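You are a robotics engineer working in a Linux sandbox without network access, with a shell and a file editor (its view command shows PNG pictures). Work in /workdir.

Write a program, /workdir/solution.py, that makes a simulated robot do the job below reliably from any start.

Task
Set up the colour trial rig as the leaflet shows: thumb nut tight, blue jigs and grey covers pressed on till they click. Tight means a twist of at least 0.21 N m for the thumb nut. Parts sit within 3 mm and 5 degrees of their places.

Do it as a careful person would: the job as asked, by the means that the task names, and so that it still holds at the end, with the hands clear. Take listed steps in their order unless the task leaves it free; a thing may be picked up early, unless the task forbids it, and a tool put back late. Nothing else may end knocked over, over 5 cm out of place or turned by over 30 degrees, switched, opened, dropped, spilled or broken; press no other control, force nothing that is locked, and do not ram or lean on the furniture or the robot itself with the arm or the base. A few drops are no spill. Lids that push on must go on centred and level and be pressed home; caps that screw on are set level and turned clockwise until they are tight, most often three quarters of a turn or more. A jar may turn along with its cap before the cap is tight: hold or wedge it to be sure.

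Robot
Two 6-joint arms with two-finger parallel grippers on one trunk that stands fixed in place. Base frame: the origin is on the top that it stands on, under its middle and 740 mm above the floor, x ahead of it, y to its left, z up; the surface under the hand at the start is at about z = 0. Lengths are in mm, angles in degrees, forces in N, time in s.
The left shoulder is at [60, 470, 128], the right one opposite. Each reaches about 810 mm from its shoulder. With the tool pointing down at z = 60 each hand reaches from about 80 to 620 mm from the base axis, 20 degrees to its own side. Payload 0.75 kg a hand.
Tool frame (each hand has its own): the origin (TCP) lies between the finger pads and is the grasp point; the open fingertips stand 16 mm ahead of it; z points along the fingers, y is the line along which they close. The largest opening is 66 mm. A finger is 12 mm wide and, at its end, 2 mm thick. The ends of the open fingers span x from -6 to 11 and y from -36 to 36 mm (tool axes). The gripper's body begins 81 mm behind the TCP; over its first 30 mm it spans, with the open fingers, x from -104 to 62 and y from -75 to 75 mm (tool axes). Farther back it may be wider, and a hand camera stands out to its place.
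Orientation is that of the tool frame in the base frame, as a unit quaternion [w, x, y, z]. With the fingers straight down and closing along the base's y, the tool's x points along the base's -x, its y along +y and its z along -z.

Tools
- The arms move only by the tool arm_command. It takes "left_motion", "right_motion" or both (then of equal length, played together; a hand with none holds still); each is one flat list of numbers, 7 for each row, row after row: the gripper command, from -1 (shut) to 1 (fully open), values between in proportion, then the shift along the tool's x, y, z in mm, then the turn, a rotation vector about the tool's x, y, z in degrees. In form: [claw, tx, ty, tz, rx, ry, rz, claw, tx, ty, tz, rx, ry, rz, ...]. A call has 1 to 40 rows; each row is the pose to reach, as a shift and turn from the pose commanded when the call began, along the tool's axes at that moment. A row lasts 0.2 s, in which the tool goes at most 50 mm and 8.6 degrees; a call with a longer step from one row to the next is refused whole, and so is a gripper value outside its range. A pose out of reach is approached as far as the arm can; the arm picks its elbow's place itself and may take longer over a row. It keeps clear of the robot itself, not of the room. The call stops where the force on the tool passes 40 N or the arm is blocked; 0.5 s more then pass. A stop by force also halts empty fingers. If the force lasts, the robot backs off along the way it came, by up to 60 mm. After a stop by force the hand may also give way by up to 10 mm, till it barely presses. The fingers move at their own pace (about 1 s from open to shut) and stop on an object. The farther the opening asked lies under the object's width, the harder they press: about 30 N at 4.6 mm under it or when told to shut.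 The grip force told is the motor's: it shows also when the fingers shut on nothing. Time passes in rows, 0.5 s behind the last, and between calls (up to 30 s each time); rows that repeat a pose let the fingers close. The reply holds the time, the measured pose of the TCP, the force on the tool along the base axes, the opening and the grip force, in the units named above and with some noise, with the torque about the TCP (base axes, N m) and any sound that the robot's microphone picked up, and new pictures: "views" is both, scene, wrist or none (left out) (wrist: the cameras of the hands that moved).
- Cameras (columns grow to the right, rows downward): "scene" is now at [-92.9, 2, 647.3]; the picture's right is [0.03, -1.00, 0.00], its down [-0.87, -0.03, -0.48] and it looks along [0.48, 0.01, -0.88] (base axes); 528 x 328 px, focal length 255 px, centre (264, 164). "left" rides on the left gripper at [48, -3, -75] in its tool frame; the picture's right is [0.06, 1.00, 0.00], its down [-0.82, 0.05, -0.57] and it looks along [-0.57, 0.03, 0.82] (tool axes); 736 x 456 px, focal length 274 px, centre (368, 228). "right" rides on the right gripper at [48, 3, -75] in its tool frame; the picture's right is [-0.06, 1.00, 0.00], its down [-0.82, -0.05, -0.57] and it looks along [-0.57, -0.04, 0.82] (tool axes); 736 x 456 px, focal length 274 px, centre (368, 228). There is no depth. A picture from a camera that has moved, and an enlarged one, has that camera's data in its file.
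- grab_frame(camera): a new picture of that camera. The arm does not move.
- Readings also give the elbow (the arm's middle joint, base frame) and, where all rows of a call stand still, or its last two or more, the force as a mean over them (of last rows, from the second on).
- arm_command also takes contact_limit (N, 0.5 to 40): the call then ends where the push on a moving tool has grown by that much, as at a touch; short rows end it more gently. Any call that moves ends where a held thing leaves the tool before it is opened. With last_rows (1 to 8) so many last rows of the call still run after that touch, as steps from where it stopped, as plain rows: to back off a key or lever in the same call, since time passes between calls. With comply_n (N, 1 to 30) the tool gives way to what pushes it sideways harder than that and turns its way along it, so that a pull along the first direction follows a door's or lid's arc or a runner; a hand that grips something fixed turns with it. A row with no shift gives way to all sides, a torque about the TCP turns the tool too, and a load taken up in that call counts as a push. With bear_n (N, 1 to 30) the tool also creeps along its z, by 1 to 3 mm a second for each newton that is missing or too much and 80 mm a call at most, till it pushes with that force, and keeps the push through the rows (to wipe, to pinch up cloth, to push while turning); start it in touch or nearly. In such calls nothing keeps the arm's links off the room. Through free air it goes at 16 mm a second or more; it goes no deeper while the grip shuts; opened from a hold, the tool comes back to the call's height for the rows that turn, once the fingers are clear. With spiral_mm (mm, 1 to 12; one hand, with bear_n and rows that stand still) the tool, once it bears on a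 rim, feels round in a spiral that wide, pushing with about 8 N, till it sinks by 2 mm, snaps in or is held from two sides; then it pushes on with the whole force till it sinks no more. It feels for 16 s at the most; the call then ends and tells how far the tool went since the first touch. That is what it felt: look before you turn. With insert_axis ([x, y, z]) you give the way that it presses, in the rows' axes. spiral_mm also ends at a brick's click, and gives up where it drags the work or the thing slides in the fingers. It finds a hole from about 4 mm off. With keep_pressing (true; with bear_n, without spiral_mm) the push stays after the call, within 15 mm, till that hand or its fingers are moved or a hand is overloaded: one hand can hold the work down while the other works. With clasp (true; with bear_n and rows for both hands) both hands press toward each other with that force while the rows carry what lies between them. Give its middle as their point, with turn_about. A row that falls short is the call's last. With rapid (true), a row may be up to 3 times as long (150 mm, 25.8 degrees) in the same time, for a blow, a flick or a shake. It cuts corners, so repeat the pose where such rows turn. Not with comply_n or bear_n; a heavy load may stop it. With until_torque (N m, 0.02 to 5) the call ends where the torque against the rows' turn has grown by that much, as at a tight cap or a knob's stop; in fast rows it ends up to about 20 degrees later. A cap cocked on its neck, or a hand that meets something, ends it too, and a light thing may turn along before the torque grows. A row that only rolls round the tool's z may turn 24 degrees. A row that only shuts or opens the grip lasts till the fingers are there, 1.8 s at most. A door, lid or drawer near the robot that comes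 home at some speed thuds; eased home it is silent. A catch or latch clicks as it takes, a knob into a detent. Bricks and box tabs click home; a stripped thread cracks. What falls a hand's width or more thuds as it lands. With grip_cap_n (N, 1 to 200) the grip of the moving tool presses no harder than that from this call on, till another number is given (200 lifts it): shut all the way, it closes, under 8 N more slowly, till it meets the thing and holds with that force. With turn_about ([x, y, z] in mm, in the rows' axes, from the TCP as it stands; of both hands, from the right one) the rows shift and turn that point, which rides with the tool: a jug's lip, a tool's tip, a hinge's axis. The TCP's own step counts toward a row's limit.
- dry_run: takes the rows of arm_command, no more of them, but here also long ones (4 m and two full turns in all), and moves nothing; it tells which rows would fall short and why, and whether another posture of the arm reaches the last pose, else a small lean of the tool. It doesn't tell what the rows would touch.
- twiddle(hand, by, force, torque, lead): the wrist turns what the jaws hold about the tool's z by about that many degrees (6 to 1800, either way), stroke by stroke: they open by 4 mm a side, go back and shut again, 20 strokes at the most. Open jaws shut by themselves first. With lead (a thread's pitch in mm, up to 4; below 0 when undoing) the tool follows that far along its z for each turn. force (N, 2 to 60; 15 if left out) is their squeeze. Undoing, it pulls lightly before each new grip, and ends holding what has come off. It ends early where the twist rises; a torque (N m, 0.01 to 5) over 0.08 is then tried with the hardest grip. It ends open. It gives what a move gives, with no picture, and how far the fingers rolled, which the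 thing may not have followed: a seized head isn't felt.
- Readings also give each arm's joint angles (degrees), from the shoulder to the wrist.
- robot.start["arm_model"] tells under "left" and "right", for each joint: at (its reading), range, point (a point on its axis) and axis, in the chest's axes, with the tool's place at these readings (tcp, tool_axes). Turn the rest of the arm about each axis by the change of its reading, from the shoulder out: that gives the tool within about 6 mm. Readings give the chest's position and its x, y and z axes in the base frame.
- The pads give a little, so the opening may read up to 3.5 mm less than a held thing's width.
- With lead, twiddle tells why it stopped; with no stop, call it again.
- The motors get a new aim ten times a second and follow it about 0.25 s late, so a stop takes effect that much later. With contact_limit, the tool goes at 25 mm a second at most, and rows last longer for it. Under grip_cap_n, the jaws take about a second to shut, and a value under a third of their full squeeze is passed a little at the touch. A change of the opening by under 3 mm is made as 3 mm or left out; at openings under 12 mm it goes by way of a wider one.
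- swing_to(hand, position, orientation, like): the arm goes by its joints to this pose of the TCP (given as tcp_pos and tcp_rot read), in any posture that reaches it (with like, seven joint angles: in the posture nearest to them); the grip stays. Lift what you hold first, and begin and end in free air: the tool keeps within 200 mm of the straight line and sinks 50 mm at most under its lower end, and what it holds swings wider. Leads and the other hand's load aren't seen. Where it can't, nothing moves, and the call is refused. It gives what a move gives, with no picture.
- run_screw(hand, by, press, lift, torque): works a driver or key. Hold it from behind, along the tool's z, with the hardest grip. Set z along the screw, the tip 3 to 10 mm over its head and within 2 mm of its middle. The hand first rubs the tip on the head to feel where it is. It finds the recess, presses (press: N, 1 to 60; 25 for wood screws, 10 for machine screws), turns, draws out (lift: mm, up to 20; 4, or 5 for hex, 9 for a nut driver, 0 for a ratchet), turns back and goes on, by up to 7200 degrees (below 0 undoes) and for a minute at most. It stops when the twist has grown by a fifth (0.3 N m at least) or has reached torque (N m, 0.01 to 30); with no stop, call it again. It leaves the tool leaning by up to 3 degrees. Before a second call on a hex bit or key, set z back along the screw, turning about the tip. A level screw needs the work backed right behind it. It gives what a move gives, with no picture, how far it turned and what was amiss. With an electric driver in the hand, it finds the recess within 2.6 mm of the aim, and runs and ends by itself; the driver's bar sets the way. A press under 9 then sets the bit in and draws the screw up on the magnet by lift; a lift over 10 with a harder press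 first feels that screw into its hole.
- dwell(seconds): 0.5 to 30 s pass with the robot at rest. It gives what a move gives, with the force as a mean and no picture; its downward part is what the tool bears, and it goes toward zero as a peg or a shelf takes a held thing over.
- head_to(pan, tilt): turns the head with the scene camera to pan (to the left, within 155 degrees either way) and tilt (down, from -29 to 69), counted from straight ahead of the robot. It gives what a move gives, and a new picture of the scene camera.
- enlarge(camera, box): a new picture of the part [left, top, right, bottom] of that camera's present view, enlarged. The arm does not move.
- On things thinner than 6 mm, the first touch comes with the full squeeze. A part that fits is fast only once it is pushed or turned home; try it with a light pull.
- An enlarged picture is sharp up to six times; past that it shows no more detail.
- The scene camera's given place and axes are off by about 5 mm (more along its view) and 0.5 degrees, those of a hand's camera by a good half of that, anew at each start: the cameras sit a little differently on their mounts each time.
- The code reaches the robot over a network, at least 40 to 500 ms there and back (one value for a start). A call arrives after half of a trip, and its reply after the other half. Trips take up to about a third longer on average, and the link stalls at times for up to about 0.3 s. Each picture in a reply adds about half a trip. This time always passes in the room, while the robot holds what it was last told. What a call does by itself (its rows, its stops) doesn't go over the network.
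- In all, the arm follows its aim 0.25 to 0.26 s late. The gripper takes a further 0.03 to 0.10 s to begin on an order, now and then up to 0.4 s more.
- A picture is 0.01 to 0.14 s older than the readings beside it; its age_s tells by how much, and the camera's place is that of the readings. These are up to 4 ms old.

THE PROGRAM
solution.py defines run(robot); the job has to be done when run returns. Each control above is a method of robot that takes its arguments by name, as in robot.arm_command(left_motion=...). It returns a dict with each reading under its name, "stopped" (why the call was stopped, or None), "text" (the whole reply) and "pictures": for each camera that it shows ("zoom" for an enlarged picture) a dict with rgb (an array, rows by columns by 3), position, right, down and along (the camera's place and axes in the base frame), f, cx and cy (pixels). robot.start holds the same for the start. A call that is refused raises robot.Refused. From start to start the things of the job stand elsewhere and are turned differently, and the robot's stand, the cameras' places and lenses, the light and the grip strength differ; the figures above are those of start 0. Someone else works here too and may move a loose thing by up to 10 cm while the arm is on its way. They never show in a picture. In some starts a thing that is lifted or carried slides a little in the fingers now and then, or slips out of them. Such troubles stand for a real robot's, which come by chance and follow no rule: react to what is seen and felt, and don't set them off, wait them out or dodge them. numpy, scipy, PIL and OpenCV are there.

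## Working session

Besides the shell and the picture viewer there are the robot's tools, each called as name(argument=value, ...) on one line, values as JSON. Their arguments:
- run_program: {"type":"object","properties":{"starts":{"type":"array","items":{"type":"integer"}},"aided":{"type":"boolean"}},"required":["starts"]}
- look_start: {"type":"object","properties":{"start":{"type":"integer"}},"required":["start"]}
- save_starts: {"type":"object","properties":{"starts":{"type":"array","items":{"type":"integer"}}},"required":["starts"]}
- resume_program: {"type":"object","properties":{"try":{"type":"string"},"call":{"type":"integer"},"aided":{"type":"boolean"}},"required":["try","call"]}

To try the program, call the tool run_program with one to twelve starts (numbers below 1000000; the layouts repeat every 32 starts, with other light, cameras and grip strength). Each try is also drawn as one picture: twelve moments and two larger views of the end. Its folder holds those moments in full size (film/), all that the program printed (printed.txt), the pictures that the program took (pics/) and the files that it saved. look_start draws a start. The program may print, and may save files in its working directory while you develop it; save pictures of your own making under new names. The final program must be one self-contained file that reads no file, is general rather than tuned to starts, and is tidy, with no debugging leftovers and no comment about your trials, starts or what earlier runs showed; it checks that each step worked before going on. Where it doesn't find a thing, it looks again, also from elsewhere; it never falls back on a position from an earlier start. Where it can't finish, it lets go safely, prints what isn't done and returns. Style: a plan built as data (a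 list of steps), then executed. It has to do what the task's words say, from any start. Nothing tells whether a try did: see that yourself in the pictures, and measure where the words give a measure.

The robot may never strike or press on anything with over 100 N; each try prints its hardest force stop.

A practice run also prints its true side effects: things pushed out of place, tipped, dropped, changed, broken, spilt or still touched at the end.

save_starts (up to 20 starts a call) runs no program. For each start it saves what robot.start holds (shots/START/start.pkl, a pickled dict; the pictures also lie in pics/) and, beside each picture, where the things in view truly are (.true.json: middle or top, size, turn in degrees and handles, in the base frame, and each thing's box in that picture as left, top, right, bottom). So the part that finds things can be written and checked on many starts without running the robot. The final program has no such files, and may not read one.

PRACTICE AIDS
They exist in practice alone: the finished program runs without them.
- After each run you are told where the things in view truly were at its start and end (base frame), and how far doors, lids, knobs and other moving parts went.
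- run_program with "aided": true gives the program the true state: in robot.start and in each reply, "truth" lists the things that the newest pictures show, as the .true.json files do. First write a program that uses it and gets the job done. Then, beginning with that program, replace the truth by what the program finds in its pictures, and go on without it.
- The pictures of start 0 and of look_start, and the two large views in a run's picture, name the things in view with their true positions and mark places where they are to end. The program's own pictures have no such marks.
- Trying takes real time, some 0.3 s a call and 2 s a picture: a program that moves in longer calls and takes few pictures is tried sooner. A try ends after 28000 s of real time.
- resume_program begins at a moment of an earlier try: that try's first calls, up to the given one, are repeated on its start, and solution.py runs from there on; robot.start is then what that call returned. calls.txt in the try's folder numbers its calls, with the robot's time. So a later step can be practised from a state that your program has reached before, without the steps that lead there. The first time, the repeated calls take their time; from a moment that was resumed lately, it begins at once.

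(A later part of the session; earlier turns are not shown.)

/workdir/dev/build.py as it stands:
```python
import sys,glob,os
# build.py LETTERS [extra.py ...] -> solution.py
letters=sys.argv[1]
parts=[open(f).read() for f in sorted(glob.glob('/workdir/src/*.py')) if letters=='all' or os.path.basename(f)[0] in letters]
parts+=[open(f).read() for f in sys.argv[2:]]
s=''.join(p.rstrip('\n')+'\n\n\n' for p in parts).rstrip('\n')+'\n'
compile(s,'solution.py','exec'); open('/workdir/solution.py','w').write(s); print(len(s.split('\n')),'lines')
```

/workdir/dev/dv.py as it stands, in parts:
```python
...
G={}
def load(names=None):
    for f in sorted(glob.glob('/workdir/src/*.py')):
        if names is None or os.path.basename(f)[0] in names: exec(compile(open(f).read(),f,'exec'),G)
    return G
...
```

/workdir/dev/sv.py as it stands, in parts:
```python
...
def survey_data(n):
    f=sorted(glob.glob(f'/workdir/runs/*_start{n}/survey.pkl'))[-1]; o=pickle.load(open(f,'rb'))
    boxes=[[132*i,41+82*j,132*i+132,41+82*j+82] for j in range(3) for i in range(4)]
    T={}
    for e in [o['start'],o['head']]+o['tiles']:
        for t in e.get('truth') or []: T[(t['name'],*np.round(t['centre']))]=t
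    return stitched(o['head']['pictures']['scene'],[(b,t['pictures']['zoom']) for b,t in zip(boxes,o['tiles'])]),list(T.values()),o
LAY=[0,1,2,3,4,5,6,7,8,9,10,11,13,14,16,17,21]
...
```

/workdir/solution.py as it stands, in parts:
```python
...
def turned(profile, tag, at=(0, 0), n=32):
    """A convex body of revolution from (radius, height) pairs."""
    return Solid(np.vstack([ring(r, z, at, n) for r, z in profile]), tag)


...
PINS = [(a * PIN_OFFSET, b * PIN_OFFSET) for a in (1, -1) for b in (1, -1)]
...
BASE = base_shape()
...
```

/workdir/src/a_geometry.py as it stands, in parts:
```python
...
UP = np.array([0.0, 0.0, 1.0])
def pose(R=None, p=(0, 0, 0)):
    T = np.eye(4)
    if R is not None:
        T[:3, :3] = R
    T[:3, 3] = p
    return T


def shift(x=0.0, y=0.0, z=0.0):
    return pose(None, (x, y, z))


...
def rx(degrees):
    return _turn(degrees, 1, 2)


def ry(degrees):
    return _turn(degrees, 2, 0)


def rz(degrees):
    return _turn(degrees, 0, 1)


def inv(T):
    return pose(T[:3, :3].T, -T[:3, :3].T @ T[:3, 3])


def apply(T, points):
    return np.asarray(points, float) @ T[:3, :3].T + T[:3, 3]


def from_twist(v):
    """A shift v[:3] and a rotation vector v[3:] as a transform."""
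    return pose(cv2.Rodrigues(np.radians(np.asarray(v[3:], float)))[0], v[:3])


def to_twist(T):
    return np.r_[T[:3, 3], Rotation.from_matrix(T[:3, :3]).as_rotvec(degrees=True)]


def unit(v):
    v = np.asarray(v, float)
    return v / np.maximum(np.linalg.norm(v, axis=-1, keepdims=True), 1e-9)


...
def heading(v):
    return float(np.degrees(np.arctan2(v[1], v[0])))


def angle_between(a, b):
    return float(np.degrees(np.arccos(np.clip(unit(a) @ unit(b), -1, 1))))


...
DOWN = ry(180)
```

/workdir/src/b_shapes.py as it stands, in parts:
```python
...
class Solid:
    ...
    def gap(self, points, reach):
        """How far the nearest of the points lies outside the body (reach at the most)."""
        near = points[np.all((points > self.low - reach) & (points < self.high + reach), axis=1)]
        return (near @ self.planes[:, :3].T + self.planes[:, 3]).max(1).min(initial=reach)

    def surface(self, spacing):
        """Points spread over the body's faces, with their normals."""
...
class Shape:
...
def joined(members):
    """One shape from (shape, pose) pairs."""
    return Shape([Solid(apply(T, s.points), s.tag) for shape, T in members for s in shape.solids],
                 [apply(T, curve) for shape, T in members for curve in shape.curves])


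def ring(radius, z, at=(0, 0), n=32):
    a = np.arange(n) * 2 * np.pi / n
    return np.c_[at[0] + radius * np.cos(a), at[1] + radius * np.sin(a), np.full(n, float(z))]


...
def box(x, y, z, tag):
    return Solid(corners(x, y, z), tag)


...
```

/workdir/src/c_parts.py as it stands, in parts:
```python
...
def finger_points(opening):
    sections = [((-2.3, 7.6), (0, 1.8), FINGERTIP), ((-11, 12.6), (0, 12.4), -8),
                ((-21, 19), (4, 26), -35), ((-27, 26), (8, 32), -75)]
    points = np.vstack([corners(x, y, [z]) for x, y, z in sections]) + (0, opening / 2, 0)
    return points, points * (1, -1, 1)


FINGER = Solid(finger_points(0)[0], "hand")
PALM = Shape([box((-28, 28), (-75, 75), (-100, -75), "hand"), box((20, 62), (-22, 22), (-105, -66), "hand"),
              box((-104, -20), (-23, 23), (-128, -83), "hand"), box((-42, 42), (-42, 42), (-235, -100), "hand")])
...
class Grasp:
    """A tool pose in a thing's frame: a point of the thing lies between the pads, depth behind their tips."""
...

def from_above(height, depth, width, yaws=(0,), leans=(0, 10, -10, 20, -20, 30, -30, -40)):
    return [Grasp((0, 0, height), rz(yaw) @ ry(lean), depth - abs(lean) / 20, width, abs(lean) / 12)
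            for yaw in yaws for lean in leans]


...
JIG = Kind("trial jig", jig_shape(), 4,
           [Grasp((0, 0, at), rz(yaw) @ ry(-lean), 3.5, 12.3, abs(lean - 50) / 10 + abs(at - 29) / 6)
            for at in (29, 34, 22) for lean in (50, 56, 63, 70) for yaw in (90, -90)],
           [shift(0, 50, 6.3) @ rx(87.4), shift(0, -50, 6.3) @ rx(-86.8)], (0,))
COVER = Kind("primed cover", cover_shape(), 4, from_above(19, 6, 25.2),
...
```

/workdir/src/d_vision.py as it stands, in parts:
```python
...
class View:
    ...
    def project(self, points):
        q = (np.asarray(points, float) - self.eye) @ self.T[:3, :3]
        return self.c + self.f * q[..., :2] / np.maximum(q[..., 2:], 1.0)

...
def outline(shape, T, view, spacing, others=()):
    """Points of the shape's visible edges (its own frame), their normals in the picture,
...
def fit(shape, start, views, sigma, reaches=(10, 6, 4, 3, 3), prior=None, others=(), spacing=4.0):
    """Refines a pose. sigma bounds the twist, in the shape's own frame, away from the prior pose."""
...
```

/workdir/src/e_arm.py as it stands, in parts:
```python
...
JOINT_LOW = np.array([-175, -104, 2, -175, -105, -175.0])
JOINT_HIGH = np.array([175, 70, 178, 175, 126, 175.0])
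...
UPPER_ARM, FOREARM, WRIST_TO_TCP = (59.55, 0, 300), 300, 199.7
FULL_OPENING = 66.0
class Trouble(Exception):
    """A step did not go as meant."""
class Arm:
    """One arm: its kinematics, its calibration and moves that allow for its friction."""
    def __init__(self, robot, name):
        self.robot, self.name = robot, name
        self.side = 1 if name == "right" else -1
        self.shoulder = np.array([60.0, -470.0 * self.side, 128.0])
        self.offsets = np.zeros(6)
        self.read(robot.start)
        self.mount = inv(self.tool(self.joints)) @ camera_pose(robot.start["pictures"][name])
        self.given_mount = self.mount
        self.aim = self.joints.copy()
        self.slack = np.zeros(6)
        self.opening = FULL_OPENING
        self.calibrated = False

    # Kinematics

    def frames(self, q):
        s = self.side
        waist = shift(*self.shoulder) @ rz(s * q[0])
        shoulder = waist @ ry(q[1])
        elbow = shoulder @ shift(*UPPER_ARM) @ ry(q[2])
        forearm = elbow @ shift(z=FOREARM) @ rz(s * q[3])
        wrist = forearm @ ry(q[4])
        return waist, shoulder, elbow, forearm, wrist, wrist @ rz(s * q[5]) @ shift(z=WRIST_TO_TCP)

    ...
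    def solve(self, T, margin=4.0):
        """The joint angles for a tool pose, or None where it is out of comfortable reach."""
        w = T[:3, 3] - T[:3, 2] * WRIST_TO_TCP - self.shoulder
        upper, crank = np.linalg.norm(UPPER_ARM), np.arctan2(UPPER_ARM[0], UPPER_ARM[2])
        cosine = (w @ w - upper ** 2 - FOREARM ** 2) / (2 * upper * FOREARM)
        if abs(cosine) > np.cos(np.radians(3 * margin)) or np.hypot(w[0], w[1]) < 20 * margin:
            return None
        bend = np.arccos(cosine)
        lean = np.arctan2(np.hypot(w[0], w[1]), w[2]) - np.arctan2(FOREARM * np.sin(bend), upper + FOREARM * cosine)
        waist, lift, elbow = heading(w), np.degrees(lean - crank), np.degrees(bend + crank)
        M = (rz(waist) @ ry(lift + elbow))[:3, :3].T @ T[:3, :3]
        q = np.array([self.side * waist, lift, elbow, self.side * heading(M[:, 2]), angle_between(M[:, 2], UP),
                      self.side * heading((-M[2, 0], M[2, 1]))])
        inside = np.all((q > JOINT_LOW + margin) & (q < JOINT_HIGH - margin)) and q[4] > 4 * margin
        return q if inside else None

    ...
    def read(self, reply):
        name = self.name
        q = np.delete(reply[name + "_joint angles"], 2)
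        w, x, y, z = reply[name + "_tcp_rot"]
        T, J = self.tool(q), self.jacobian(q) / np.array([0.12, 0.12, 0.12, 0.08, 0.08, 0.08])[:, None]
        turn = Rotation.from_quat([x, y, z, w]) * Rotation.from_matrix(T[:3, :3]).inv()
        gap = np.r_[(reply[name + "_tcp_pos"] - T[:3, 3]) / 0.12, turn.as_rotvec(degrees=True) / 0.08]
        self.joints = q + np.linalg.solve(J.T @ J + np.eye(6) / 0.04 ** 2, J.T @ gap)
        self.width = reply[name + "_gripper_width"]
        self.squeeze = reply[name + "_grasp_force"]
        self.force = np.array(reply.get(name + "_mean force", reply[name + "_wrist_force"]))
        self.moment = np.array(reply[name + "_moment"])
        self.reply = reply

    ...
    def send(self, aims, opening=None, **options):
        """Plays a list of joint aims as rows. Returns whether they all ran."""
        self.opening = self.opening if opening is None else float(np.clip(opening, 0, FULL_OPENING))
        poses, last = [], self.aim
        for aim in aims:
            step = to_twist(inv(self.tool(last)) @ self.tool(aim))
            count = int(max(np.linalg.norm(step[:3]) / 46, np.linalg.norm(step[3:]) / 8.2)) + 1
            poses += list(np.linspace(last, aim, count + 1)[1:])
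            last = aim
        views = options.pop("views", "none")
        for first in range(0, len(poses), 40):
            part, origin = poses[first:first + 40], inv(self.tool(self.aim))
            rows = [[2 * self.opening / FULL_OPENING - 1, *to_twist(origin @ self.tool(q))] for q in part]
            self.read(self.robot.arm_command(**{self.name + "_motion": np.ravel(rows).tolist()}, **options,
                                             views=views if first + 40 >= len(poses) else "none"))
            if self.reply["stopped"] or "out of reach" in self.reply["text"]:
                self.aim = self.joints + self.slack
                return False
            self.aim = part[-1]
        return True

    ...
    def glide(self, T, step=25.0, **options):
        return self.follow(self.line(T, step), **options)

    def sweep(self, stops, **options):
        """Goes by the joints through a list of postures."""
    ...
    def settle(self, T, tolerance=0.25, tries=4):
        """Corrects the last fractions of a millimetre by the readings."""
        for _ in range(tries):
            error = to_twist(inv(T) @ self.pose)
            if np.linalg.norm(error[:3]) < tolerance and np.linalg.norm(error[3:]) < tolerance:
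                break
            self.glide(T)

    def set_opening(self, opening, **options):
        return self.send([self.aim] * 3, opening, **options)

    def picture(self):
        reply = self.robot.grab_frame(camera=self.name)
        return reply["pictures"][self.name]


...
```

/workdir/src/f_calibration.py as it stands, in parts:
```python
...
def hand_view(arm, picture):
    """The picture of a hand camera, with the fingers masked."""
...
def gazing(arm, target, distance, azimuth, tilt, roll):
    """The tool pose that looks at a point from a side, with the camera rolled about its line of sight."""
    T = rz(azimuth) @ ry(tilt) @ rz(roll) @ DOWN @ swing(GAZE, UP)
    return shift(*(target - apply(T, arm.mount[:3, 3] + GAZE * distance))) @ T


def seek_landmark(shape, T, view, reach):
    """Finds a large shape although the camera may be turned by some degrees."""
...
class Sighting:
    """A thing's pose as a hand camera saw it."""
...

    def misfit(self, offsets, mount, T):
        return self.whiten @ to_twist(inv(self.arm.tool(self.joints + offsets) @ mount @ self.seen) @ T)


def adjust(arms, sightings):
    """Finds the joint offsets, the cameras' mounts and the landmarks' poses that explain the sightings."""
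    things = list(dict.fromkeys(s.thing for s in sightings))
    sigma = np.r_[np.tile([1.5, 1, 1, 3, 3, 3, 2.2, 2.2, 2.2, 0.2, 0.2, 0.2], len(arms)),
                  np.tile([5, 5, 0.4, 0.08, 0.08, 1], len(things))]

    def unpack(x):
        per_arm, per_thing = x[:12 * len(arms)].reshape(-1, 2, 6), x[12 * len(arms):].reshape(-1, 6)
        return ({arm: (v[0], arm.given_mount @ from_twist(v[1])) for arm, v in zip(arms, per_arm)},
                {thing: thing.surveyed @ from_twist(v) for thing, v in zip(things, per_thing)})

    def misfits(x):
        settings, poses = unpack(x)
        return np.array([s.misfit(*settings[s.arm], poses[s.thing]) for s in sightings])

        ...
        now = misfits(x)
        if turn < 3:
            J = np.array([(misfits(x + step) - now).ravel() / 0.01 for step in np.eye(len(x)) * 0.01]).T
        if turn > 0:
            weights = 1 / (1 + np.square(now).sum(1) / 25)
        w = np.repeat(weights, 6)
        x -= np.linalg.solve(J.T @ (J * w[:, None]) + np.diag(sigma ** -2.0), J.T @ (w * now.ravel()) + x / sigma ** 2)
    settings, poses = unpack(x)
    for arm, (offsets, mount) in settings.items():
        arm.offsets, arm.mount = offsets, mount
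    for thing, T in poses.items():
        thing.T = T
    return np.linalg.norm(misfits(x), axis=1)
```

```bash
cd /workdir && wc -l src/*.py && python3 - <<'E'
s=open('src/c_parts.py').read()
s=s.replace("leans=(0, 10, -10, 20, -20, 30, -30, 40)","leans=(0, 10, -10, 20, -20, 30, -30, -40)")
s=s.replace("Grasp((0, 0, at), rz(yaw) @ ry(lean), 4.5, 12.3, abs(lean - 50) / 10 + abs(at - 29) / 6)","Grasp((0, 0, at), rz(yaw) @ ry(-lean), 3.5, 12.3, abs(lean - 50) / 10 + abs(at - 29) / 6)")
s=s.replace("[shift(0, 50, 6.15) @ rx(87.5), shift(0, -50, 6.15) @ rx(-87.5)]","[shift(0, 50, 6.3) @ rx(87.4), shift(0, -50, 6.3) @ rx(-86.8)]")
open('src/c_parts.py','w').write(s)
E
python3 - <<'E'
import sys,time; sys.path.insert(0,'/workdir/dev')
from dv import *; globals().update(load('abc'))
np.set_printoptions(precision=2,suppress=True)
for g in JIG.grasps[:8]:
    T=JIG.rests[0]@g.T
    if T[2,2]<0: print(T[:3,2],T[:3,0],apply(T,FINGER.points)[:,2].min().round(1),apply(T,PALM.points)[:,2].min().round(1), min(s.gap(apply(inv(g.T),JIG.shape.cloud),30) for s in PALM.solids), [round(FINGER.gap((lambda p:np.c_[p[:,0],np.abs(p[:,1])-o/2,p[:,2]])(apply(inv(g.T),JIG.shape.cloud)),30),1) for o in (12.3,26,36)])
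E
```

```text
   93 src/a_geometry.py
  104 src/b_shapes.py
  117 src/c_parts.py
  183 src/d_vision.py
  184 src/e_arm.py
   84 src/f_calibration.py
  765 total
[ 0.    0.61 -0.79] [-0.    0.79  0.61] 2.1 19.2 30.0 [np.float64(0.0), np.float64(5.1), np.float64(5.1)]
[ 0.    0.52 -0.85] [-0.    0.85  0.52] 2.3 34.1 30.0 [np.float64(0.0), np.float64(6.8), np.float64(9.0)]
[ 0.    0.41 -0.91] [-0.    0.91  0.41] 2.6 51.0 30.0 [np.float64(0.0), np.float64(6.8), np.float64(11.8)]
[ 0.    0.3  -0.95] [-0.    0.95  0.3 ] 2.9 67.3 30.0 [np.float64(0.0), np.float64(6.8), np.float64(11.8)]
```

```bash
cd /workdir && python3 - <<'E'
s=open('src/e_arm.py').read()
s=s.replace('''        self.offsets = np.zeros(6)
        self.read(robot.start)''','''        self.offsets, self.stand = np.zeros(6), np.zeros(3)
        self.read(robot.start)''')
s=s.replace('''        self.calibrated = False
''','''        self.calibrated = False
        self.load = None
''')
s=s.replace("waist = shift(*self.shoulder) @","waist = shift(*(self.shoulder + self.stand)) @")
s=s.replace("* WRIST_TO_TCP - self.shoulder\n","* WRIST_TO_TCP - self.shoulder - self.stand\n")
s=s.replace('''(reply[name + "_tcp_pos"] - T[:3, 3])''','''(reply[name + "_tcp_pos"] + self.stand - T[:3, 3])''')
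open('src/e_arm.py','w').write(s)
s=open('src/f_calibration.py').read()
s=s.replace('''    def misfit(self, offsets, mount, T):
        return self.whiten @ to_twist(inv(self.arm.tool(self.joints + offsets) @ mount @ self.seen) @ T)
''','''    def misfit(self, offsets, mount, stand, T):
        tool = shift(*(stand - self.arm.stand)) @ self.arm.tool(self.joints + offsets)
        return self.whiten @ to_twist(inv(tool @ mount @ self.seen) @ T)
''')
s=s.replace("[1.5, 1, 1, 3, 3, 3, 2.2, 2.2, 2.2, 0.2, 0.2, 0.2]","[1.5, 1, 1, 3, 3, 3, 2.2, 2.2, 2.2, 0.2, 0.2, 0.2, 4, 4, 0.5]")
s=s.replace("x[:12 * len(arms)].reshape(-1, 2, 6), x[12 * len(arms):].reshape(-1, 6)","x[:15 * len(arms)].reshape(-1, 15), x[15 * len(arms):].reshape(-1, 6)")
s=s.replace("{arm: (v[0], arm.given_mount @ from_twist(v[1])) for","{arm: (v[:6], arm.given_mount @ from_twist(v[6:12]), v[12:]) for")
s=s.replace('''    for arm, (offsets, mount) in settings.items():
        arm.offsets, arm.mount = offsets, mount
''','''    result = np.linalg.norm(misfits(x), axis=1)
    for arm, setting in settings.items():
        arm.offsets, arm.mount, arm.stand = setting
''').replace("    return np.linalg.norm(misfits(x), axis=1)\n","    return result\n")
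open('src/f_calibration.py','w').write(s)
E
cat > dev/cal4.py <<'E'
import sys; sys.path.insert(0,'/workdir/dev')
from dv import *; globals().update(load('abcdef'))
np.set_printoptions(precision=2,suppress=True,linewidth=190)
L=pickle.load(open('runs/017_start0/log.pkl','rb'))
class Rb: start=pickle.load(open('shots/0/start.pkl','rb'))
class Th: pass
arms={n:Arm(Rb,n) for n in('left','right')}; rig=Th(); rig.T=rig.surveyed=shift(338,20,0); S=[]
for e in L:
    if e['tag']!='cal': continue
    a=arms[e['arm']]; a.joints=e['joints']; a.width=e['width']; v=hand_view(a,e['pic']); F=seek_landmark(BASE.shape,rig.T,v,20 if a.calibrated else 46)
    S.append(Sighting(a,a.joints,rig,v,F)); m=adjust(list(arms.values()),S); a.calibrated=sum(s.arm is a for s in S)>=3
print(m,to_twist(rig.T))
for a in arms.values(): print(a.offsets,to_twist(inv(a.given_mount)@a.mount),a.stand)
for tag,k,T0 in (('wheel',WHEEL,shift(228,205,0)),('spindle',SPINDLE,shift(138,262,0)),('shield',SHIELD,shift(435,223,0)@rz(-2)),('nut',NUT,shift(212,21,0)),('cone',CONE,shift(350,-211,0)),('jig',JIG,shift(109,-179,0)@rz(68)@JIG.rests[0]),('cover',COVER,shift(308,-461,0)@COVER.rests[0])):
    out=[]
    for e in L:
        if e['tag']==tag:
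            a=arms[e['arm']]; a.joints=e['joints']; a.width=e['width']; v=hand_view(a,e['pic'])
            F=fit(k.shape,T0,[v],[5,5,5,2,2,0 if k.round else 2]); out.append(np.r_[apply(F.T,k.shape.centre)-apply(T0,k.shape.centre),F.support])
    print(tag,np.mean(out,0),np.std(out,0))
E
python3 dev/cal4.py
```

```text
[1.34 1.62 1.03 1.01 1.75 1.86 1.36 1.61 1.81 0.7  0.98 0.64 0.89 1.36 1.29 0.63 0.64 1.92] [339.06  18.88   0.18   0.03   0.09  -0.48]
[ 1.25  0.4  -0.51 -3.4  -1.08 -1.1 ] [-3.44 -0.77  3.77 -0.13  0.15  0.14] [-1.33 -3.33 -0.29]
[ 0.57  0.34 -0.18 -3.56  1.37 -1.83] [-2.66  1.49 -2.44  0.04  0.    0.01] [0.65 4.05 0.02]
wheel [ 1.81 -0.73  0.13  0.87] [0.57 0.39 0.35 0.09]
spindle [ 2.14 -0.02 -0.38  0.9 ] [0.98 0.76 0.48 0.03]
shield [ 2.84 -1.98  0.53  0.94] [0.21 0.64 0.17 0.05]
nut [ 1.05  0.08 -1.21  0.87] [0.36 0.74 1.21 0.13]
cone [-1.17 -0.82 -0.54  0.95] [0.59 0.87 0.47 0.03]
jig [0.04 0.21 0.45 0.92] [0.34 0.23 0.67 0.05]
cover [-3.42 -1.09 -0.64  0.84] [0.95 1.3  0.73 0.1 ]
```

```bash
cd /workdir && cat > src/g_planning.py <<'E'
# --------------------------------------------------------------------------
# Room to move: obstacles, routes and the choice of grasps
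# --------------------------------------------------------------------------

FOREARM_SHAPE = Shape([box((-45, 45), (-45, 45), (0, FOREARM + 30), "hand")])
TIGHT, ROOMY = 1.5, 14.0  # the clearance wanted at the work, and on the way


class Thing:
    def __init__(self, kind, T):
        self.kind, self.shape = kind, kind.shape
        self.T = self.surveyed = T
        self.seat = None

    @property
    def middle(self):
        return apply(self.T, self.shape.centre)

    @property
    def cloud(self):
        return apply(self.T, self.shape.cloud)


class Load:
    """A thing in the hand; grip is its pose in the tool's frame."""

    def __init__(self, thing, grip):
        self.thing, self.shape, self.grip = thing, thing.shape, grip


class Obstacles:
    """The table top and a cloud of points to keep away from."""

    def __init__(self, clouds):
        points = np.vstack(clouds)
        self.points = points[np.argsort(points[:, 1])]
        self.y = self.points[:, 1].copy()

    def around(self, points, T, reach):
        """The lowest of some points at pose T, and the obstacles near them, in their own frame."""
        world = apply(T, points)
        low, high = world.min(0) - reach, world.max(0) + reach
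        slab = self.points[slice(*np.searchsorted(self.y, (low[1], high[1])))]
        slab = slab[slab[:, 2] > low[2]]
        return low[2] + reach, apply(inv(T), slab[(slab[:, 0] > low[0]) & (slab[:, 0] < high[0])])

    def gap(self, shape, T, reach):
        height, near = self.around(shape.points, T, reach)
        return min([height, reach] + [s.gap(near, reach) for s in shape.solids if len(near)])

    def clearance(self, arm, q, opening, load=None, reach=ROOMY):
        """The room round the fingers and their load; the bulkier parts of the arm need some more."""
        frames = arm.frames(q)
        T = frames[-1]
        height, near = self.around(np.vstack(finger_points(opening)), T, reach)
        near[:, 1] = np.abs(near[:, 1]) - opening / 2
        return min(height, FINGER.gap(near, reach), self.gap(PALM, T, reach + 5) - 5,
                   self.gap(FOREARM_SHAPE, frames[3], reach + 5) - 5,
                   self.gap(load.shape, T @ load.grip, reach) if load else reach)


def raised(arm, q, height):
    """A posture with the tool higher, and nearer to the shoulder where the reach calls for it."""
    T = arm.tool(q)
    inward = unit((arm.shoulder - T[:3, 3]) * (1, 1, 0))
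    for pull in (0, 0.3, 0.6, 1, -0.5) if height else ():
        higher = arm.solve(shift(*(height * (UP + pull * inward))) @ T, 2)
        if higher is not None and np.abs(higher - q).max() < 50:
            return higher
    return q


def route(arm, goal, obstacles, opening, margin=ROOMY):
    """Postures to pass on the way to a goal: over the things on the table, and no higher than needed."""
    start = arm.q

    def room(q):
        return obstacles.clearance(arm, q, opening, arm.load, margin)

    def underside(q):
        load = [apply(arm.load.grip, arm.load.shape.points)] if arm.load else []
        return apply(arm.tool(q), np.vstack([*finger_points(opening), PALM.points] + load))[:, 2].min()

    def free(a, b, least):
        travel = np.abs(b - a) @ (9, 9, 8, 4, 4, 2)
        shares = np.linspace(0, 1, int(travel / 25) + 3)[1:-1]
        return all(room(a + (b - a) * share) >= least for share in np.random.default_rng(0).permutation(shares))

    leaving, arriving = min(room(start), margin) - 2, min(room(goal), margin) - 2
    near = np.linalg.norm(arm.tool(start)[:3, 3] - arm.tool(goal)[:3, 3]) < 80
    if near and free(start, goal, min(leaving, arriving)):
        return [goal]
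    rng, ends = np.random.default_rng(0), []
    for level in (100, 130, 165, 205, 250):
        first, last = (raised(arm, q, max(level - underside(q), 0)) for q in (start, goal))
        if free(start, first, leaving) and free(last, goal, arriving):
            ends.append((first, last))
            if free(first, last, margin - 2):
                return [first, last, goal]
    for (first, last), _ in zip(itertools.cycle(ends[::-1]), range(150)):
        via = first + (last - first) * rng.uniform(0.1, 0.9, 6) + rng.normal((0, -15, 0, 0, 0, 0), (10, 12, 15, 15, 15, 15))
        via = np.clip(via, JOINT_LOW + 5, JOINT_HIGH - 5)
        via[4] = max(via[4], 20)
        if room(via) >= margin and free(first, via, margin - 2) and free(via, last, margin - 2):
            return [first, via, last, goal]
    raise Trouble("no free way for the %s arm" % arm.name)


def strain(q):
    """What speaks against a posture: a stretched elbow, and a wrist near its limits."""
    return (max(0, 55 - q[2]) / 10 + max(0, q[2] - 155) / 10 + abs(q[3]) / 50 + (q[5] / 130) ** 2
            + max(0, q[4] - 112) / 10 + max(0, 35 - q[4]) / 10)


class Stance:
    """The hand at a thing: where it grips, and where it hovers empty and loaded."""

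    def __init__(self, arm, grasp, place, opening, empty, loaded, cost):
        self.arm, self.grasp, self.place, self.opening = arm, grasp, place, opening
        self.empty, self.loaded, self.cost = empty, loaded, cost


def stance(arm, thing, grasp, place, obstacles, lift=0.0, limit=np.inf):
    """Plans a grasp of a thing at a place, which it has to leave straight up by lift. None if there is no room."""
    T = place @ grasp.T
    q = arm.solve(T) if T[2, 2] < -0.25 else None
    if q is None or strain(q) >= limit:
        return None
    gaps = {grasp.width + spare: obstacles.clearance(arm, q, grasp.width + spare, reach=6) for spare in (14, 8)}
    opening = max(gaps, key=lambda width: min(gaps[width], 3) + width / 100)
    if gaps[opening] < TIGHT:
        return None
    itself, load = Obstacles([apply(place, thing.shape.cloud)]), Load(thing, inv(grasp.T))

    def hover(direction, least, clear):
        for distance in range(15, 170, 15):
            there = arm.solve(shift(*(direction * distance)) @ T, 3)
            if there is None or np.abs(there - q).max() > 50 or obstacles.clearance(arm, there, opening, reach=2) < TIGHT:
                return None
            if distance >= least and clear(there) >= ROOMY - 2:
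                return there
        return None

    empty = hover(-T[:3, 2], 60, lambda there: min(o.clearance(arm, there, opening) for o in (obstacles, itself)))
    if empty is None:
        return None
    loaded = hover(UP, lift + 15, lambda there: obstacles.clearance(arm, there, grasp.width, load))
    if loaded is None:
        return None
    cost = max(strain(q), strain(loaded)) + (6 - gaps[opening]) / 3 + (opening < grasp.width + 10) / 2
    return Stance(arm, grasp, place, opening, empty, loaded, cost)


def best_stance(arm, thing, grasp, places, obstacles, lift=0.0, limit=np.inf):
    """The cheapest stance at any of some (pose, cost) places."""
    def estimate(option):
        q = arm.solve(option[0] @ grasp.T)
        return np.inf if q is None else strain(q) + option[1]

    best = None
    for place, cost in sorted(places, key=estimate):
        found = stance(arm, thing, grasp, place, obstacles, lift, limit - cost)
        if found and found.cost + cost < limit:
            found.cost += cost
            best, limit = found, found.cost
    return best


def alike(kind, T):
    """The poses in which a thing looks as it does at T, at no cost."""
    return [(T @ rz(yaw), 0.0) for yaw in kind.turns]


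def transfer(arms, thing, T, goals, obstacles, lift=0.0, grasps=None):
    """The best pair of stances to take a thing from pose T to one of the goals, or None."""
    best, limit = None, np.inf
    for grasp in sorted(grasps or thing.kind.grasps, key=lambda g: g.cost):
        for arm in arms:
            pick = best_stance(arm, thing, grasp, alike(thing.kind, T), obstacles, 0, limit - grasp.cost)
            put = pick and best_stance(arm, thing, grasp, goals, obstacles, lift, limit - grasp.cost - pick.cost)
            if put:
                best, limit = (pick, put), grasp.cost + pick.cost + put.cost
    return best
E
cat > src/i_cell.py <<'E'
# --------------------------------------------------------------------------
# The work cell: what is known about it, and looking at it with the hands
# --------------------------------------------------------------------------


def farthest_apart(postures, count):
    """A varied choice of postures, in an order that is short to go through."""
    Q, weights = np.array(postures), np.array([2, 2, 1.5, 1, 1.3, 0.5])
    chosen = [np.abs(Q - np.median(Q, 0)).sum(1).argmin()]
    while len(chosen) < min(count, len(Q)):
        chosen.append(np.min([np.linalg.norm((Q - Q[k]) * weights, axis=1) for k in chosen], 0).argmax())
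    order = [chosen.pop(0)]
    while chosen:
        order.append(chosen.pop(np.argmin([np.abs(Q[k] - Q[order[-1]]).max() for k in chosen])))
    return Q[order]


class Cell:
    def __init__(self, robot):
        self.robot = robot
        self.arms = [Arm(robot, "left"), Arm(robot, "right")]
        self.things, self.clutter, self.rig = [], np.zeros((0, 3)), None
        self.at_work = None
        self.sightings = []

    def obstacles(self, *ignored):
        held = [arm.load.thing for arm in self.arms if arm.load]
        return Obstacles([self.clutter] + [t.cloud for t in self.things if t not in ignored and t not in held])

    @staticmethod
    def parking(arm):
        return arm.solve(shift(200, -520 * arm.side, 300) @ DOWN)

    def park(self):
        if self.at_work:
            self.travel(self.at_work, self.parking(self.at_work))
            self.at_work = None

    def travel(self, arm, goal, opening=None, margin=ROOMY):
        """Takes an arm to a posture, with the other one out of its way."""
        if self.at_work is not arm:
            self.park()
            self.at_work = arm
        widest = arm.width if arm.load else max(arm.width, opening or 0)
        way = route(arm, goal, self.obstacles(), widest, margin)
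        if not arm.sweep(way, opening=opening):
            raise Trouble("the %s arm was stopped on its way" % arm.name)

    def view(self, arm):
        view = hand_view(arm, arm.picture())
        view.screens = [(arm.load.shape, arm.pose @ arm.load.grip)] if arm.load else []
        return view

    def calibrate(self, arm):
        """Looks at the base from many sides, to learn where the hand and its camera truly are."""
        obstacles, target, postures = self.obstacles(), apply(self.rig.T, (0, 0, 30)), []
        for azimuth, tilt, roll in itertools.product(range(0, 360, 30), (10, 25, 40), range(0, 360, 45)):
            q = arm.solve(gazing(arm, target, 250, azimuth, tilt, roll), 8)
            if q is not None and abs(q[3]) < 80 and abs(q[5]) < 150 and obstacles.clearance(arm, q, 66, reach=45) >= 45:
                postures.append(q)
        for q in farthest_apart(postures, 9):
            self.travel(arm, q, FULL_OPENING, margin=35)
            view = self.view(arm)
            found = seek_landmark(BASE.shape, self.rig.T, view, 20 if arm.calibrated else 46)
            if found.support > 0.65:
                self.sightings.append(Sighting(arm, arm.joints, self.rig, view, found))
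                adjust(self.arms, self.sightings)
                arm.calibrated = sum(s.arm is arm for s in self.sightings) >= 3

    def neighbours(self, thing, distance=170):
        return [(t.shape, t.T) for t in self.things
                if t is not thing and t.kind is not LEAFLET and np.linalg.norm(t.middle - thing.middle) < distance]

    def refit(self, thing, view, sigma=(4, 4, 2, 0.3, 0.3, 3), reaches=(12, 8, 6, 4, 3, 3)):
        """Fits a thing near its known pose; sigma is along and about the base axes."""
        R = thing.T[:3, :3]
        spread = np.sqrt(np.r_[np.square(sigma[:3]) @ R ** 2, np.square(sigma[3:]) @ R ** 2])
        spread[5] *= not thing.kind.round
        return fit(thing.shape, thing.T, [view], spread, reaches, others=self.neighbours(thing))

    def drift(self, view):
        """The small move that takes the rig from where it is known to where this view shows it."""
        members = [t for t in self.things if t is self.rig or t.seat]
        assembly = joined([(t.shape, inv(self.rig.T) @ t.T) for t in members])
        found = fit(assembly, self.rig.T, [view], (1.5, 1.5, 1, 0.25, 0.25, 0.3), (8, 5, 4, 3, 3))
        return found.T @ inv(self.rig.T)

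    def check_grip(self, arm, view):
        """Measures how the load lies in the hand."""
        load, screens, view.screens = arm.load, view.screens, []
        sigma = np.array([1.5, 1.5, 1.5, 1.5, 1.5, 0 if load.thing.kind.round else 1.5])
        found = fit(load.shape, arm.pose @ load.grip, [view], sigma, (12, 8, 6, 4, 3, 3))
        load.grip = inv(arm.pose) @ found.T
        view.screens = [(load.shape, found.T)]
        return found
E
cat > src/j_skills.py <<'E'
# --------------------------------------------------------------------------
# Skills
# --------------------------------------------------------------------------

SEARCH = [(0, 0), (0, 0)] + [tuple(ring(radius, 0, n=6)[k, :2]) for radius in (1.3, 2.5) for k in (0, 3, 1, 4, 2, 5)]


def take(cell, thing, pick):
    """Grips a thing and lifts it."""
    arm = pick.arm
    turn = inv(thing.T) @ pick.place
    cell.travel(arm, pick.empty, pick.opening)
    found = cell.refit(thing, cell.view(arm))
    if found.support < 0.5:
        raise Trouble("the %s is not where it was" % thing.kind.name)
    thing.T = found.T
    T = thing.T @ turn @ pick.grasp.T
    arm.glide(T @ shift(z=-18), 15)
    arm.glide(T @ shift(z=-3), 6)
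    arm.settle(T, 0.7, 3)
    arm.set_opening(0)
    if abs(arm.width - pick.grasp.width) > 5:
        raise Trouble("the %s was missed" % thing.kind.name)
    arm.load = Load(thing, inv(pick.grasp.T))
    cell.check_grip(arm, cell.view(arm))
    arm.glide(shift(*(arm.tool(pick.loaded)[:3, 3] - (pick.place @ pick.grasp.T)[:3, 3])) @ arm.pose, 12)


def let_go(cell, put):
    arm, thing = put.arm, put.arm.load.thing
    thing.T = arm.pose @ arm.load.grip
    arm.set_opening(put.opening)
    arm.load = None
    back = np.linalg.norm(arm.tool(put.empty)[:3, 3] - (put.place @ put.grasp.T)[:3, 3])
    arm.glide(arm.pose @ shift(z=-back), 12)


def thread_on(cell, put, catches):
    """Lowers the load to its place; catches are the heights above it at which it may land on a rim."""
    arm, load = put.arm, put.arm.load
    cell.travel(arm, put.loaded)
    for _ in range(2):
        view = cell.view(arm)
        cell.check_grip(arm, view)
        place = cell.drift(view) @ put.place
        arm.glide(shift(z=catches[0] + 7) @ place @ inv(load.grip), 10)

    def above(height, aside=(0, 0)):
        return shift(*aside, height) @ place @ inv(load.grip)

    def height():
        return (arm.pose @ load.grip)[2, 3] - place[2, 3]

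    for catch in catches:
        for aside in SEARCH:
            if catch == catches[0]:
                arm.settle(above(catch + 3, aside), 0.45, 4)
            else:
                arm.glide(above(catch + 3, aside), 5, free=False)
            arm.glide(above(catch - 8, aside), 3, free=False)
            if height() < catch - 3.5:
                break
        else:
            raise Trouble("the %s does not go on" % load.thing.kind.name)
    arm.glide(above(-1), 5, free=False)
    return place
E
cat > dev/harness.py <<'E'
import pickle,os,time,base64,zlib,sys
np.set_printoptions(precision=2,suppress=True,linewidth=190)
LOG=[]; OUT=open('trace.txt','w'); NCALL=[0]; T00=time.process_time()
def say(*a): print('[%d]'%NCALL[0],*a,file=OUT,flush=True)
class Proxy:
    def __init__(s,r): s.r=r; s.start=r.start; s.Refused=r.Refused; s.truth={}
    def __getattr__(s,n):
        f=getattr(s.r,n)
        def g(**k):
            NCALL[0]+=1; o=f(**k)
            extra={x:o[x] for x in o if not(x.startswith(('left','right','chest','head')) or x in('text','pictures','clock','stopped','truth'))}
            if o.get('stopped') or extra or 'out of reach' in o['text']: say('   !!',n,o.get('stopped'),extra,'OOR' if 'out of reach' in o['text'] else '')
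            if o.get('truth'): s.last_truth=o['truth']
            return o
        return g
def short(T):
    return '(%.1f %.1f %.1f | tilt %.1f yaw %.1f)'%(*T[:3,3],angle_between(T[:3,2],UP),heading(T[:3,0]))
def overlay(tag,view,items):
    im=view.rgb.copy()
    for shape,T,col in items:
        P=outline(shape,T,view,3.0)[0]
        for u,v in view.project(apply(T,P)): im[int(v),int(u)]=col
    cv2.putText(im,'%d %s'%(NCALL[0],tag),(3,14),0,0.5,(255,255,0),1,cv2.LINE_AA)
    os.makedirs('v',exist_ok=True); cv2.imwrite('v_%04d_%s.jpg'%(NCALL[0],tag.replace(' ','_')),im[...,::-1],[cv2.IMWRITE_JPEG_QUALITY,88])
def wrapm(cls,name):
    def deco(h):
        f=getattr(cls,name); setattr(cls,name,lambda s,*a,**k:h(f,s,*a,**k))
    return deco
@wrapm(Arm,'follow')
def _(f,s,path,*a,**k):
    r=f(s,path,*a,**k); G=s.tool(path[-1]); P=s.pose; e=to_twist(inv(G)@P)
    say('  %s n=%d to'%(s.name[0],len(path)),G[:3,3].round(1),'err',(P[:3,3]-G[:3,3]).round(1),'%.1fdeg'%np.linalg.norm(e[3:]),'F',s.force.round(0),'w %.1f'%s.width,'' if r else 'STOP')
    return r
@wrapm(Arm,'set_opening')
def _(f,s,o,*a,**k):
    P=s.pose; r=f(s,o,*a,**k); say('  open %.1f -> %.1f  %.0fN moved'%(o,s.width,s.squeeze),(s.pose[:3,3]-P[:3,3]).round(1)); return r
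@wrapm(Cell,'view')
def _(f,s,arm):
    v=f(s,arm); LOG.append(dict(call=NCALL[0],arm=arm.name,jpg=cv2.imencode('.png',v.rgb)[1],T=v.T,f=v.f,c=v.c,tool=arm.pose,width=arm.width,load=arm.load and (arm.load.thing.kind.name,arm.load.grip),things=[(t.kind.name,t.T,bool(t.seat)) for t in s.things])); return v
@wrapm(Cell,'refit')
def _(f,s,thing,view,*a,**k):
    F=f(s,thing,view,*a,**k); say(' refit',thing.kind.name,'%.2f n=%d'%(F.support,F.count),short(F.T),'moved',(apply(F.T,thing.shape.centre)-thing.middle).round(1)); overlay('refit',view,[(thing.shape,F.T,(0,255,0))]); return F
@wrapm(Cell,'check_grip')
def _(f,s,arm,view,*a,**k):
    g=arm.load.grip; F=f(s,arm,view,*a,**k); say(' grip %.2f n=%d'%(F.support,F.count),'change',to_twist(inv(g)@arm.load.grip).round(1)); sc,view.screens=view.screens,[]; overlay('grip',view,[(arm.load.shape,F.T,(0,255,0))]); view.screens=sc; return F
@wrapm(Cell,'drift')
def _(f,s,view,*a,**k):
    D=f(s,view,*a,**k); say(' drift',to_twist(inv(s.rig.T)@D@s.rig.T).round(2)); overlay('rig',view,[(joined([(t.shape,t.T) for t in s.things if t is s.rig or t.seat]),D,(0,255,0))]); return D
KINDS={k.name:k for k in globals().values() if isinstance(k,Kind)}
def snapshot(cell,tag):
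    st=dict(call=NCALL[0],arms=[{k:v for k,v in a.__dict__.items() if k not in('robot','reply','load')} for a in cell.arms],things=[(t.kind.name,t.T,t.seat and getattr(t.seat,'key',t.seat)) for t in cell.things],clutter=cell.clutter.astype('f2'),at=cell.at_work and cell.at_work.name)
    pickle.dump(st,open('state_%04d_%s.pkl'%(NCALL[0],tag),'wb')); say('== state',tag,'cpu %.0f'%(time.process_time()-T00))
def restore(cell,st):
    for a,d in zip(cell.arms,st['arms']): a.__dict__.update(d)
    cell.things=[]
    for n,T,seat in st['things']: t=Thing(KINDS[n],T); t.seat=seat; cell.things.append(t)
    cell.rig=next(t for t in cell.things if t.kind is BASE); cell.clutter=st['clutter'].astype(float); cell.at_work=next((a for a in cell.arms if a.name==st['at']),None); NCALL[0]=st['call']
def finish(): pickle.dump(LOG,open('log.pkl','wb')); OUT.flush()
E
python3 - <<'E'
import sys; sys.path.insert(0,'/workdir/dev')
from sv import *
p,T,o=survey_data(0)
print([(t['name'],*t['centre'],t['yaw'],t['tilt']) for t in T])
E
```

```text
[('drive wheel', 228.0, 205.0, 12.0, -20.0, 0), ('spray shield', 435.0, 223.0, 10.0, -2.0, 0), ('wheel spindle', 300.0, 390.0, 41.0, 118.0, 0), ('drip cone', 469.0, -65.0, 10.0, -49.0, 0), ('wheel spindle', 138.0, 262.0, 41.0, -170.0, 0), ('drip cone', 160.0, -61.0, 10.0, 20.0, 0), ('wheel spindle', 109.0, 98.0, 41.0, -74.0, 0), ('drip cone', 350.0, -211.0, 10.0, 166.0, 0), ('wheel spindle', 614.0, 316.0, 41.0, 70.0, 0), ('drip cone', 183.0, 88.0, 10.0, -50.0, 0), ('thumb nut', 212.0, 21.0, 8.0, 163.0, 0), ('trial jig', 504.0, 87.0, 8.0, -43.0, 87), ('primed cover', 259.0, -108.0, 12.0, -170.0, 90), ('trial jig', 513.0, -449.0, 8.0, 133.0, 87), ('primed cover', 308.0, -461.0, 12.0, 0.0, 90), ('trial jig', 109.0, -179.0, 8.0, 68.0, 87)]
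```

```bash
cd /workdir && cat > dev/x_t1.py <<'E'
TR=[('drive wheel',228,205,-20),('spray shield',435,223,-2),('wheel spindle',300,390,0),('drip cone',469,-65,0),('wheel spindle',138,262,0),('drip cone',160,-61,0),('wheel spindle',109,98,0),('drip cone',350,-211,0),('wheel spindle',614,316,0),('drip cone',183,88,0),('thumb nut',212,21,0),('trial jig',504,87,-43),('primed cover',259,-108,-170),('trial jig',513,-449,133),('primed cover',308,-461,0),('trial jig',109,-179,68),('base',338,20,0),('rack',472,-236,-4),('leaflet',547,22,0),('primed cover',160,-240,-170),('primed cover',375,-440,90),('trial jig',425,-460,-20)]
def place(cell,kind,rel,catches):
    opts=[]
    for t in cell.things:
        if t.kind is kind and not t.seat:
            p=transfer(cell.arms,t,t.T,alike(kind,cell.rig.T@rel),cell.obstacles(t),catches[0])
            if p: opts.append((p[0].cost+p[1].cost+p[0].grasp.cost,t,p))
    c,t,(pick,put)=min(opts,key=lambda o:o[0])
    say('PLACE',kind.name,pick.arm.name,'cost %.1f'%c,'lean %.0f'%angle_between(-pick.grasp.T[:3,2],UP),pick.opening,put.opening,pick.empty.round(0),put.loaded.round(0))
    take(cell,t,pick); P=thread_on(cell,put,catches); say(' at',to_twist(inv(P)@put.arm.pose@put.arm.load.grip).round(1))
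    let_go(cell,put); t.T=P; F=cell.refit(t,cell.view(put.arm),(2,2,4,2,2,2)); t.T=put.place; t.seat=True; print(kind.name,to_twist(inv(P)@F.T).round(1))
def run(robot):
    robot=Proxy(robot); cell=Cell(robot)
    try:
        for a in cell.arms: a.sweep([cell.parking(a)])
        cell.things=[Thing(KINDS[n],shift(x,y,0)@rz(yaw)@KINDS[n].rests[0]) for n,x,y,yaw in TR]; cell.rig=next(t for t in cell.things if t.kind is BASE)
        cell.clutter=np.vstack([turned([(45,0),(45,600)],'').surface(15)[:,:3]]+[turned([(100,0),(70,130)],'',(60,s*470)).surface(12)[:,:3] for s in(1,-1)])
        for a in cell.arms[::-1]: cell.calibrate(a); say(a.offsets,a.stand,short(cell.rig.T))
        snapshot(cell,'cal')
        place(cell,WHEEL,shift(z=30),[62,25]); snapshot(cell,'wheel')
        for x,y in PINS[::-1]: place(cell,SPINDLE,shift(x,y,30),[22]); snapshot(cell,'spindle')
    except Exception as e:
        import traceback; traceback.print_exc(file=sys.stdout)
    finish()
E
python3 dev/build.py all dev/harness.py dev/x_t1.py && cat > dev/fake.py <<'E'
# offline planning check of x_t1's choices
import os,pickle,time; os.chdir('/tmp')
exec(open('/workdir/solution.py').read())
class Rb: start=pickle.load(open('/workdir/shots/0/start.pkl','rb'))
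cell=Cell(Rb)
cell.things=[Thing(KINDS[n],shift(x,y,0)@rz(yaw)@KINDS[n].rests[0]) for n,x,y,yaw in TR]; cell.rig=next(t for t in cell.things if t.kind is BASE)
for kind,rel,lift in [(WHEEL,shift(z=30),62)]+[(SPINDLE,shift(x,y,30),22) for x,y in PINS[::-1]]+[(SHIELD,shift(z=55),56),(NUT,shift(z=74),18)]+[(CONE,shift(x,y,57),54) for x,y in PINS]:
    opts=[]; t0=time.time()
    for t in cell.things:
        if t.kind is kind and not t.seat:
            p=transfer(cell.arms,t,t.T,alike(kind,cell.rig.T@rel),cell.obstacles(t),lift)
            if p: opts.append((p[0].cost+p[1].cost+p[0].grasp.cost,t,p))
    c,t,(pick,put)=min(opts,key=lambda o:o[0]); a=pick.arm; t1=time.time()
    a.joints=cell.parking(a); r1=route(a,pick.empty,cell.obstacles(),40); a.joints=pick.loaded; a.load=Load(t,inv(pick.grasp.T)); r2=route(a,put.loaded,cell.obstacles(),30); a.load=None
    print(kind.name,len(opts),pick.arm.name,'cost %.1f'%c,'lean %.0f'%angle_between(-pick.grasp.T[:3,2],UP),pick.opening,put.opening,pick.empty.round(0),put.loaded.round(0),'%.1fs %.1fs'%(t1-t0,time.time()-t1),[round(a.tool(q)[2,3]) for q in r1+r2])
    t.T=put.place; t.seat=True
E
python3 dev/fake.py
```

```text
1208 lines
drive wheel 1 right cost 5.2 lean 40 38 38 [78. 40. 68. -9. 33. 14.] [ 74.  33.  65. -40.  73.  83.] 2.5s 0.1s [300, 117, 77, 131, 151, 151]
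wheel spindle 2 right cost 0.9 lean 10 32 32 [85. 37. 59.  1. 74. -6.] [62. 25. 77. -0. 68.  3.] 2.5s 0.1s [300, 117, 101, 142, 142, 117]
wheel spindle 1 left cost 1.8 lean 20 32 32 [ 13.  29.  75.   7.  57. -20.] [60. 12. 98.  0. 50. -0.] 0.9s 0.1s [300, 118, 99, 173, 173, 118]Traceback (most recent call last):
  File "/workdir/dev/fake.py", line 13, in <module>
    c,t,(pick,put)=min(opts,key=lambda o:o[0]); a=pick.arm; t1=time.time()
                   ~~~^^^^^^^^^^^^^^^^^^^^^^^^
ValueError: min() iterable argument is empty
```

```bash
cd /workdir && cat > dev/t1.py <<'E'
exec(open('/workdir/dev/fake.py').read().split('for kind,rel')[0])
a=cell.arms[0]; t=cell.things[0]; ob=cell.obstacles(t)
for g in WHEEL.grasps[:3]:
  for yaw in (0,90,120,180,300):
    for T in (t.T,cell.rig.T@shift(z=30)):
        P=T@rz(yaw); q=a.solve(P@g.T); print(yaw,None if q is None else (q.round(0),round(ob.clearance(a,q,38),1),stance(a,t,g,P,ob) is not None),end=' | ')
    print()
E
python3 dev/t1.py; grep -n "range" -A3 <(python3 -c "
import pickle,pprint
pprint.pprint(pickle.load(open('shots/0/start.pkl','rb'))['arm_model'],width=200)") | head -30
```

```text
0 (array([ 57.,   5., 125.,  -0.,  50.,  37.]), np.float64(-46.2), False) | 0 (array([58., 39., 62., -0., 78., 58.]), np.float64(14.0), True) | 
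90 (array([ 57.,   4., 125.,  -0.,  50., 127.]), np.float64(-45.5), False) | 90 (array([ 58.,  39.,  64.,  -0.,  78., 148.]), np.float64(14.0), True) | 
120 (array([ 57.,   4., 126.,  -0.,  50., 157.]), np.float64(-46.8), False) | 120 None | 
180 (array([  58.,    4.,  126.,    0.,   50., -142.]), np.float64(-48.8), False) | 180 (array([  58.,   39.,   63.,    0.,   78., -122.]), np.float64(14.0), True) | 
300 (array([ 58.,   5., 125.,   0.,  50., -22.]), np.float64(-49.5), False) | 300 (array([58., 40., 62.,  0., 78., -2.]), np.float64(14.0), True) | 
0 (array([ 54.,  10., 118.,   6.,  60.,  30.]), np.float64(-39.8), False) | 0 (array([55., 45., 53.,  8., 88., 54.]), np.float64(14.0), True) | 
90 (array([ 52.,   1., 130.,  12.,  44., 113.]), np.float64(-43.7), False) | 90 (array([ 56.,  32.,  76.,   6.,  64., 144.]), np.float64(14.0), True) | 
120 (array([ 55.,  -1., 133.,   7.,  39., 150.]), np.float64(-47.5), False) | 120 None | 
180 (array([  62.,    0.,  132.,  -10.,   41., -130.]), np.float64(-45.0), False) | 180 (array([  62.,   35.,   71.,   -9.,   70., -115.]), np.float64(14.0), True) | 
300 (array([ 60.,  11., 117.,  -4.,  61., -18.]), np.float64(-37.6), False) | 300 (array([58., 50., 43., -0., 97., -2.]), np.float64(14.0), False) | 
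0 (array([ 62.,   1., 131., -10.,  41.,  49.]), np.float64(-43.0), False) | 0 (array([62., 35., 70., -9., 70., 64.]), np.float64(14.0), True) | 
90 (array([ 62.,   8., 121.,  -9.,  58., 137.]), np.float64(-36.8), False) | 90 (array([ 60.,  47.,  49.,  -5.,  93., 150.]), np.float64(14.0), True) | 
120 (array([ 60.,  10., 118.,  -4.,  61., 162.]), np.float64(-39.6), False) | 120 None | 
180 (array([  54.,    9.,  119.,    6.,   60., -150.]), np.float64(-36.1), False) | 180 (array([  55.,   44.,   55.,    8.,   87., -126.]), np.float64(14.0), True) | 
300 (array([ 55.,  -0., 132.,   7.,  39., -30.]), np.float64(-44.2), False) | 300 (array([58., 32., 76.,  0., 62., -2.]), np.float64(14.0), True) | 
4:          'range': [[-175.0, 175.0], [-104.0, 70.0], [0.0, 0.0], [2.0, 178.0], [-175.0, 175.0], [-105.0, 126.0], [-175.0, 175.0]],
5-          'slides': [False, False, False, False, False, False, False],
6-          'tcp': [289.9, 202.7, 167.1],
7-          'tool_axes': [[-1.0, 0.0022, 0.0091], [0.0023, 0.9999, 0.0116], [-0.0091, 0.0117, -0.9999]]},
--
11:           'range': [[-175.0, 175.0], [-104.0, 70.0], [0.0, 0.0], [2.0, 178.0], [-175.0, 175.0], [-105.0, 126.0], [-175.0, 175.0]],
12-           'slides': [False, False, False, False, False, False, False],
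13-           'tcp': [288.3, -22.5, 121.2],
14-           'tool_axes': [[-1.0, -0.0043, 0.0076], [-0.0044, 0.9999, -0.0146], [-0.0075, -0.0146, -0.9999]]}}
```

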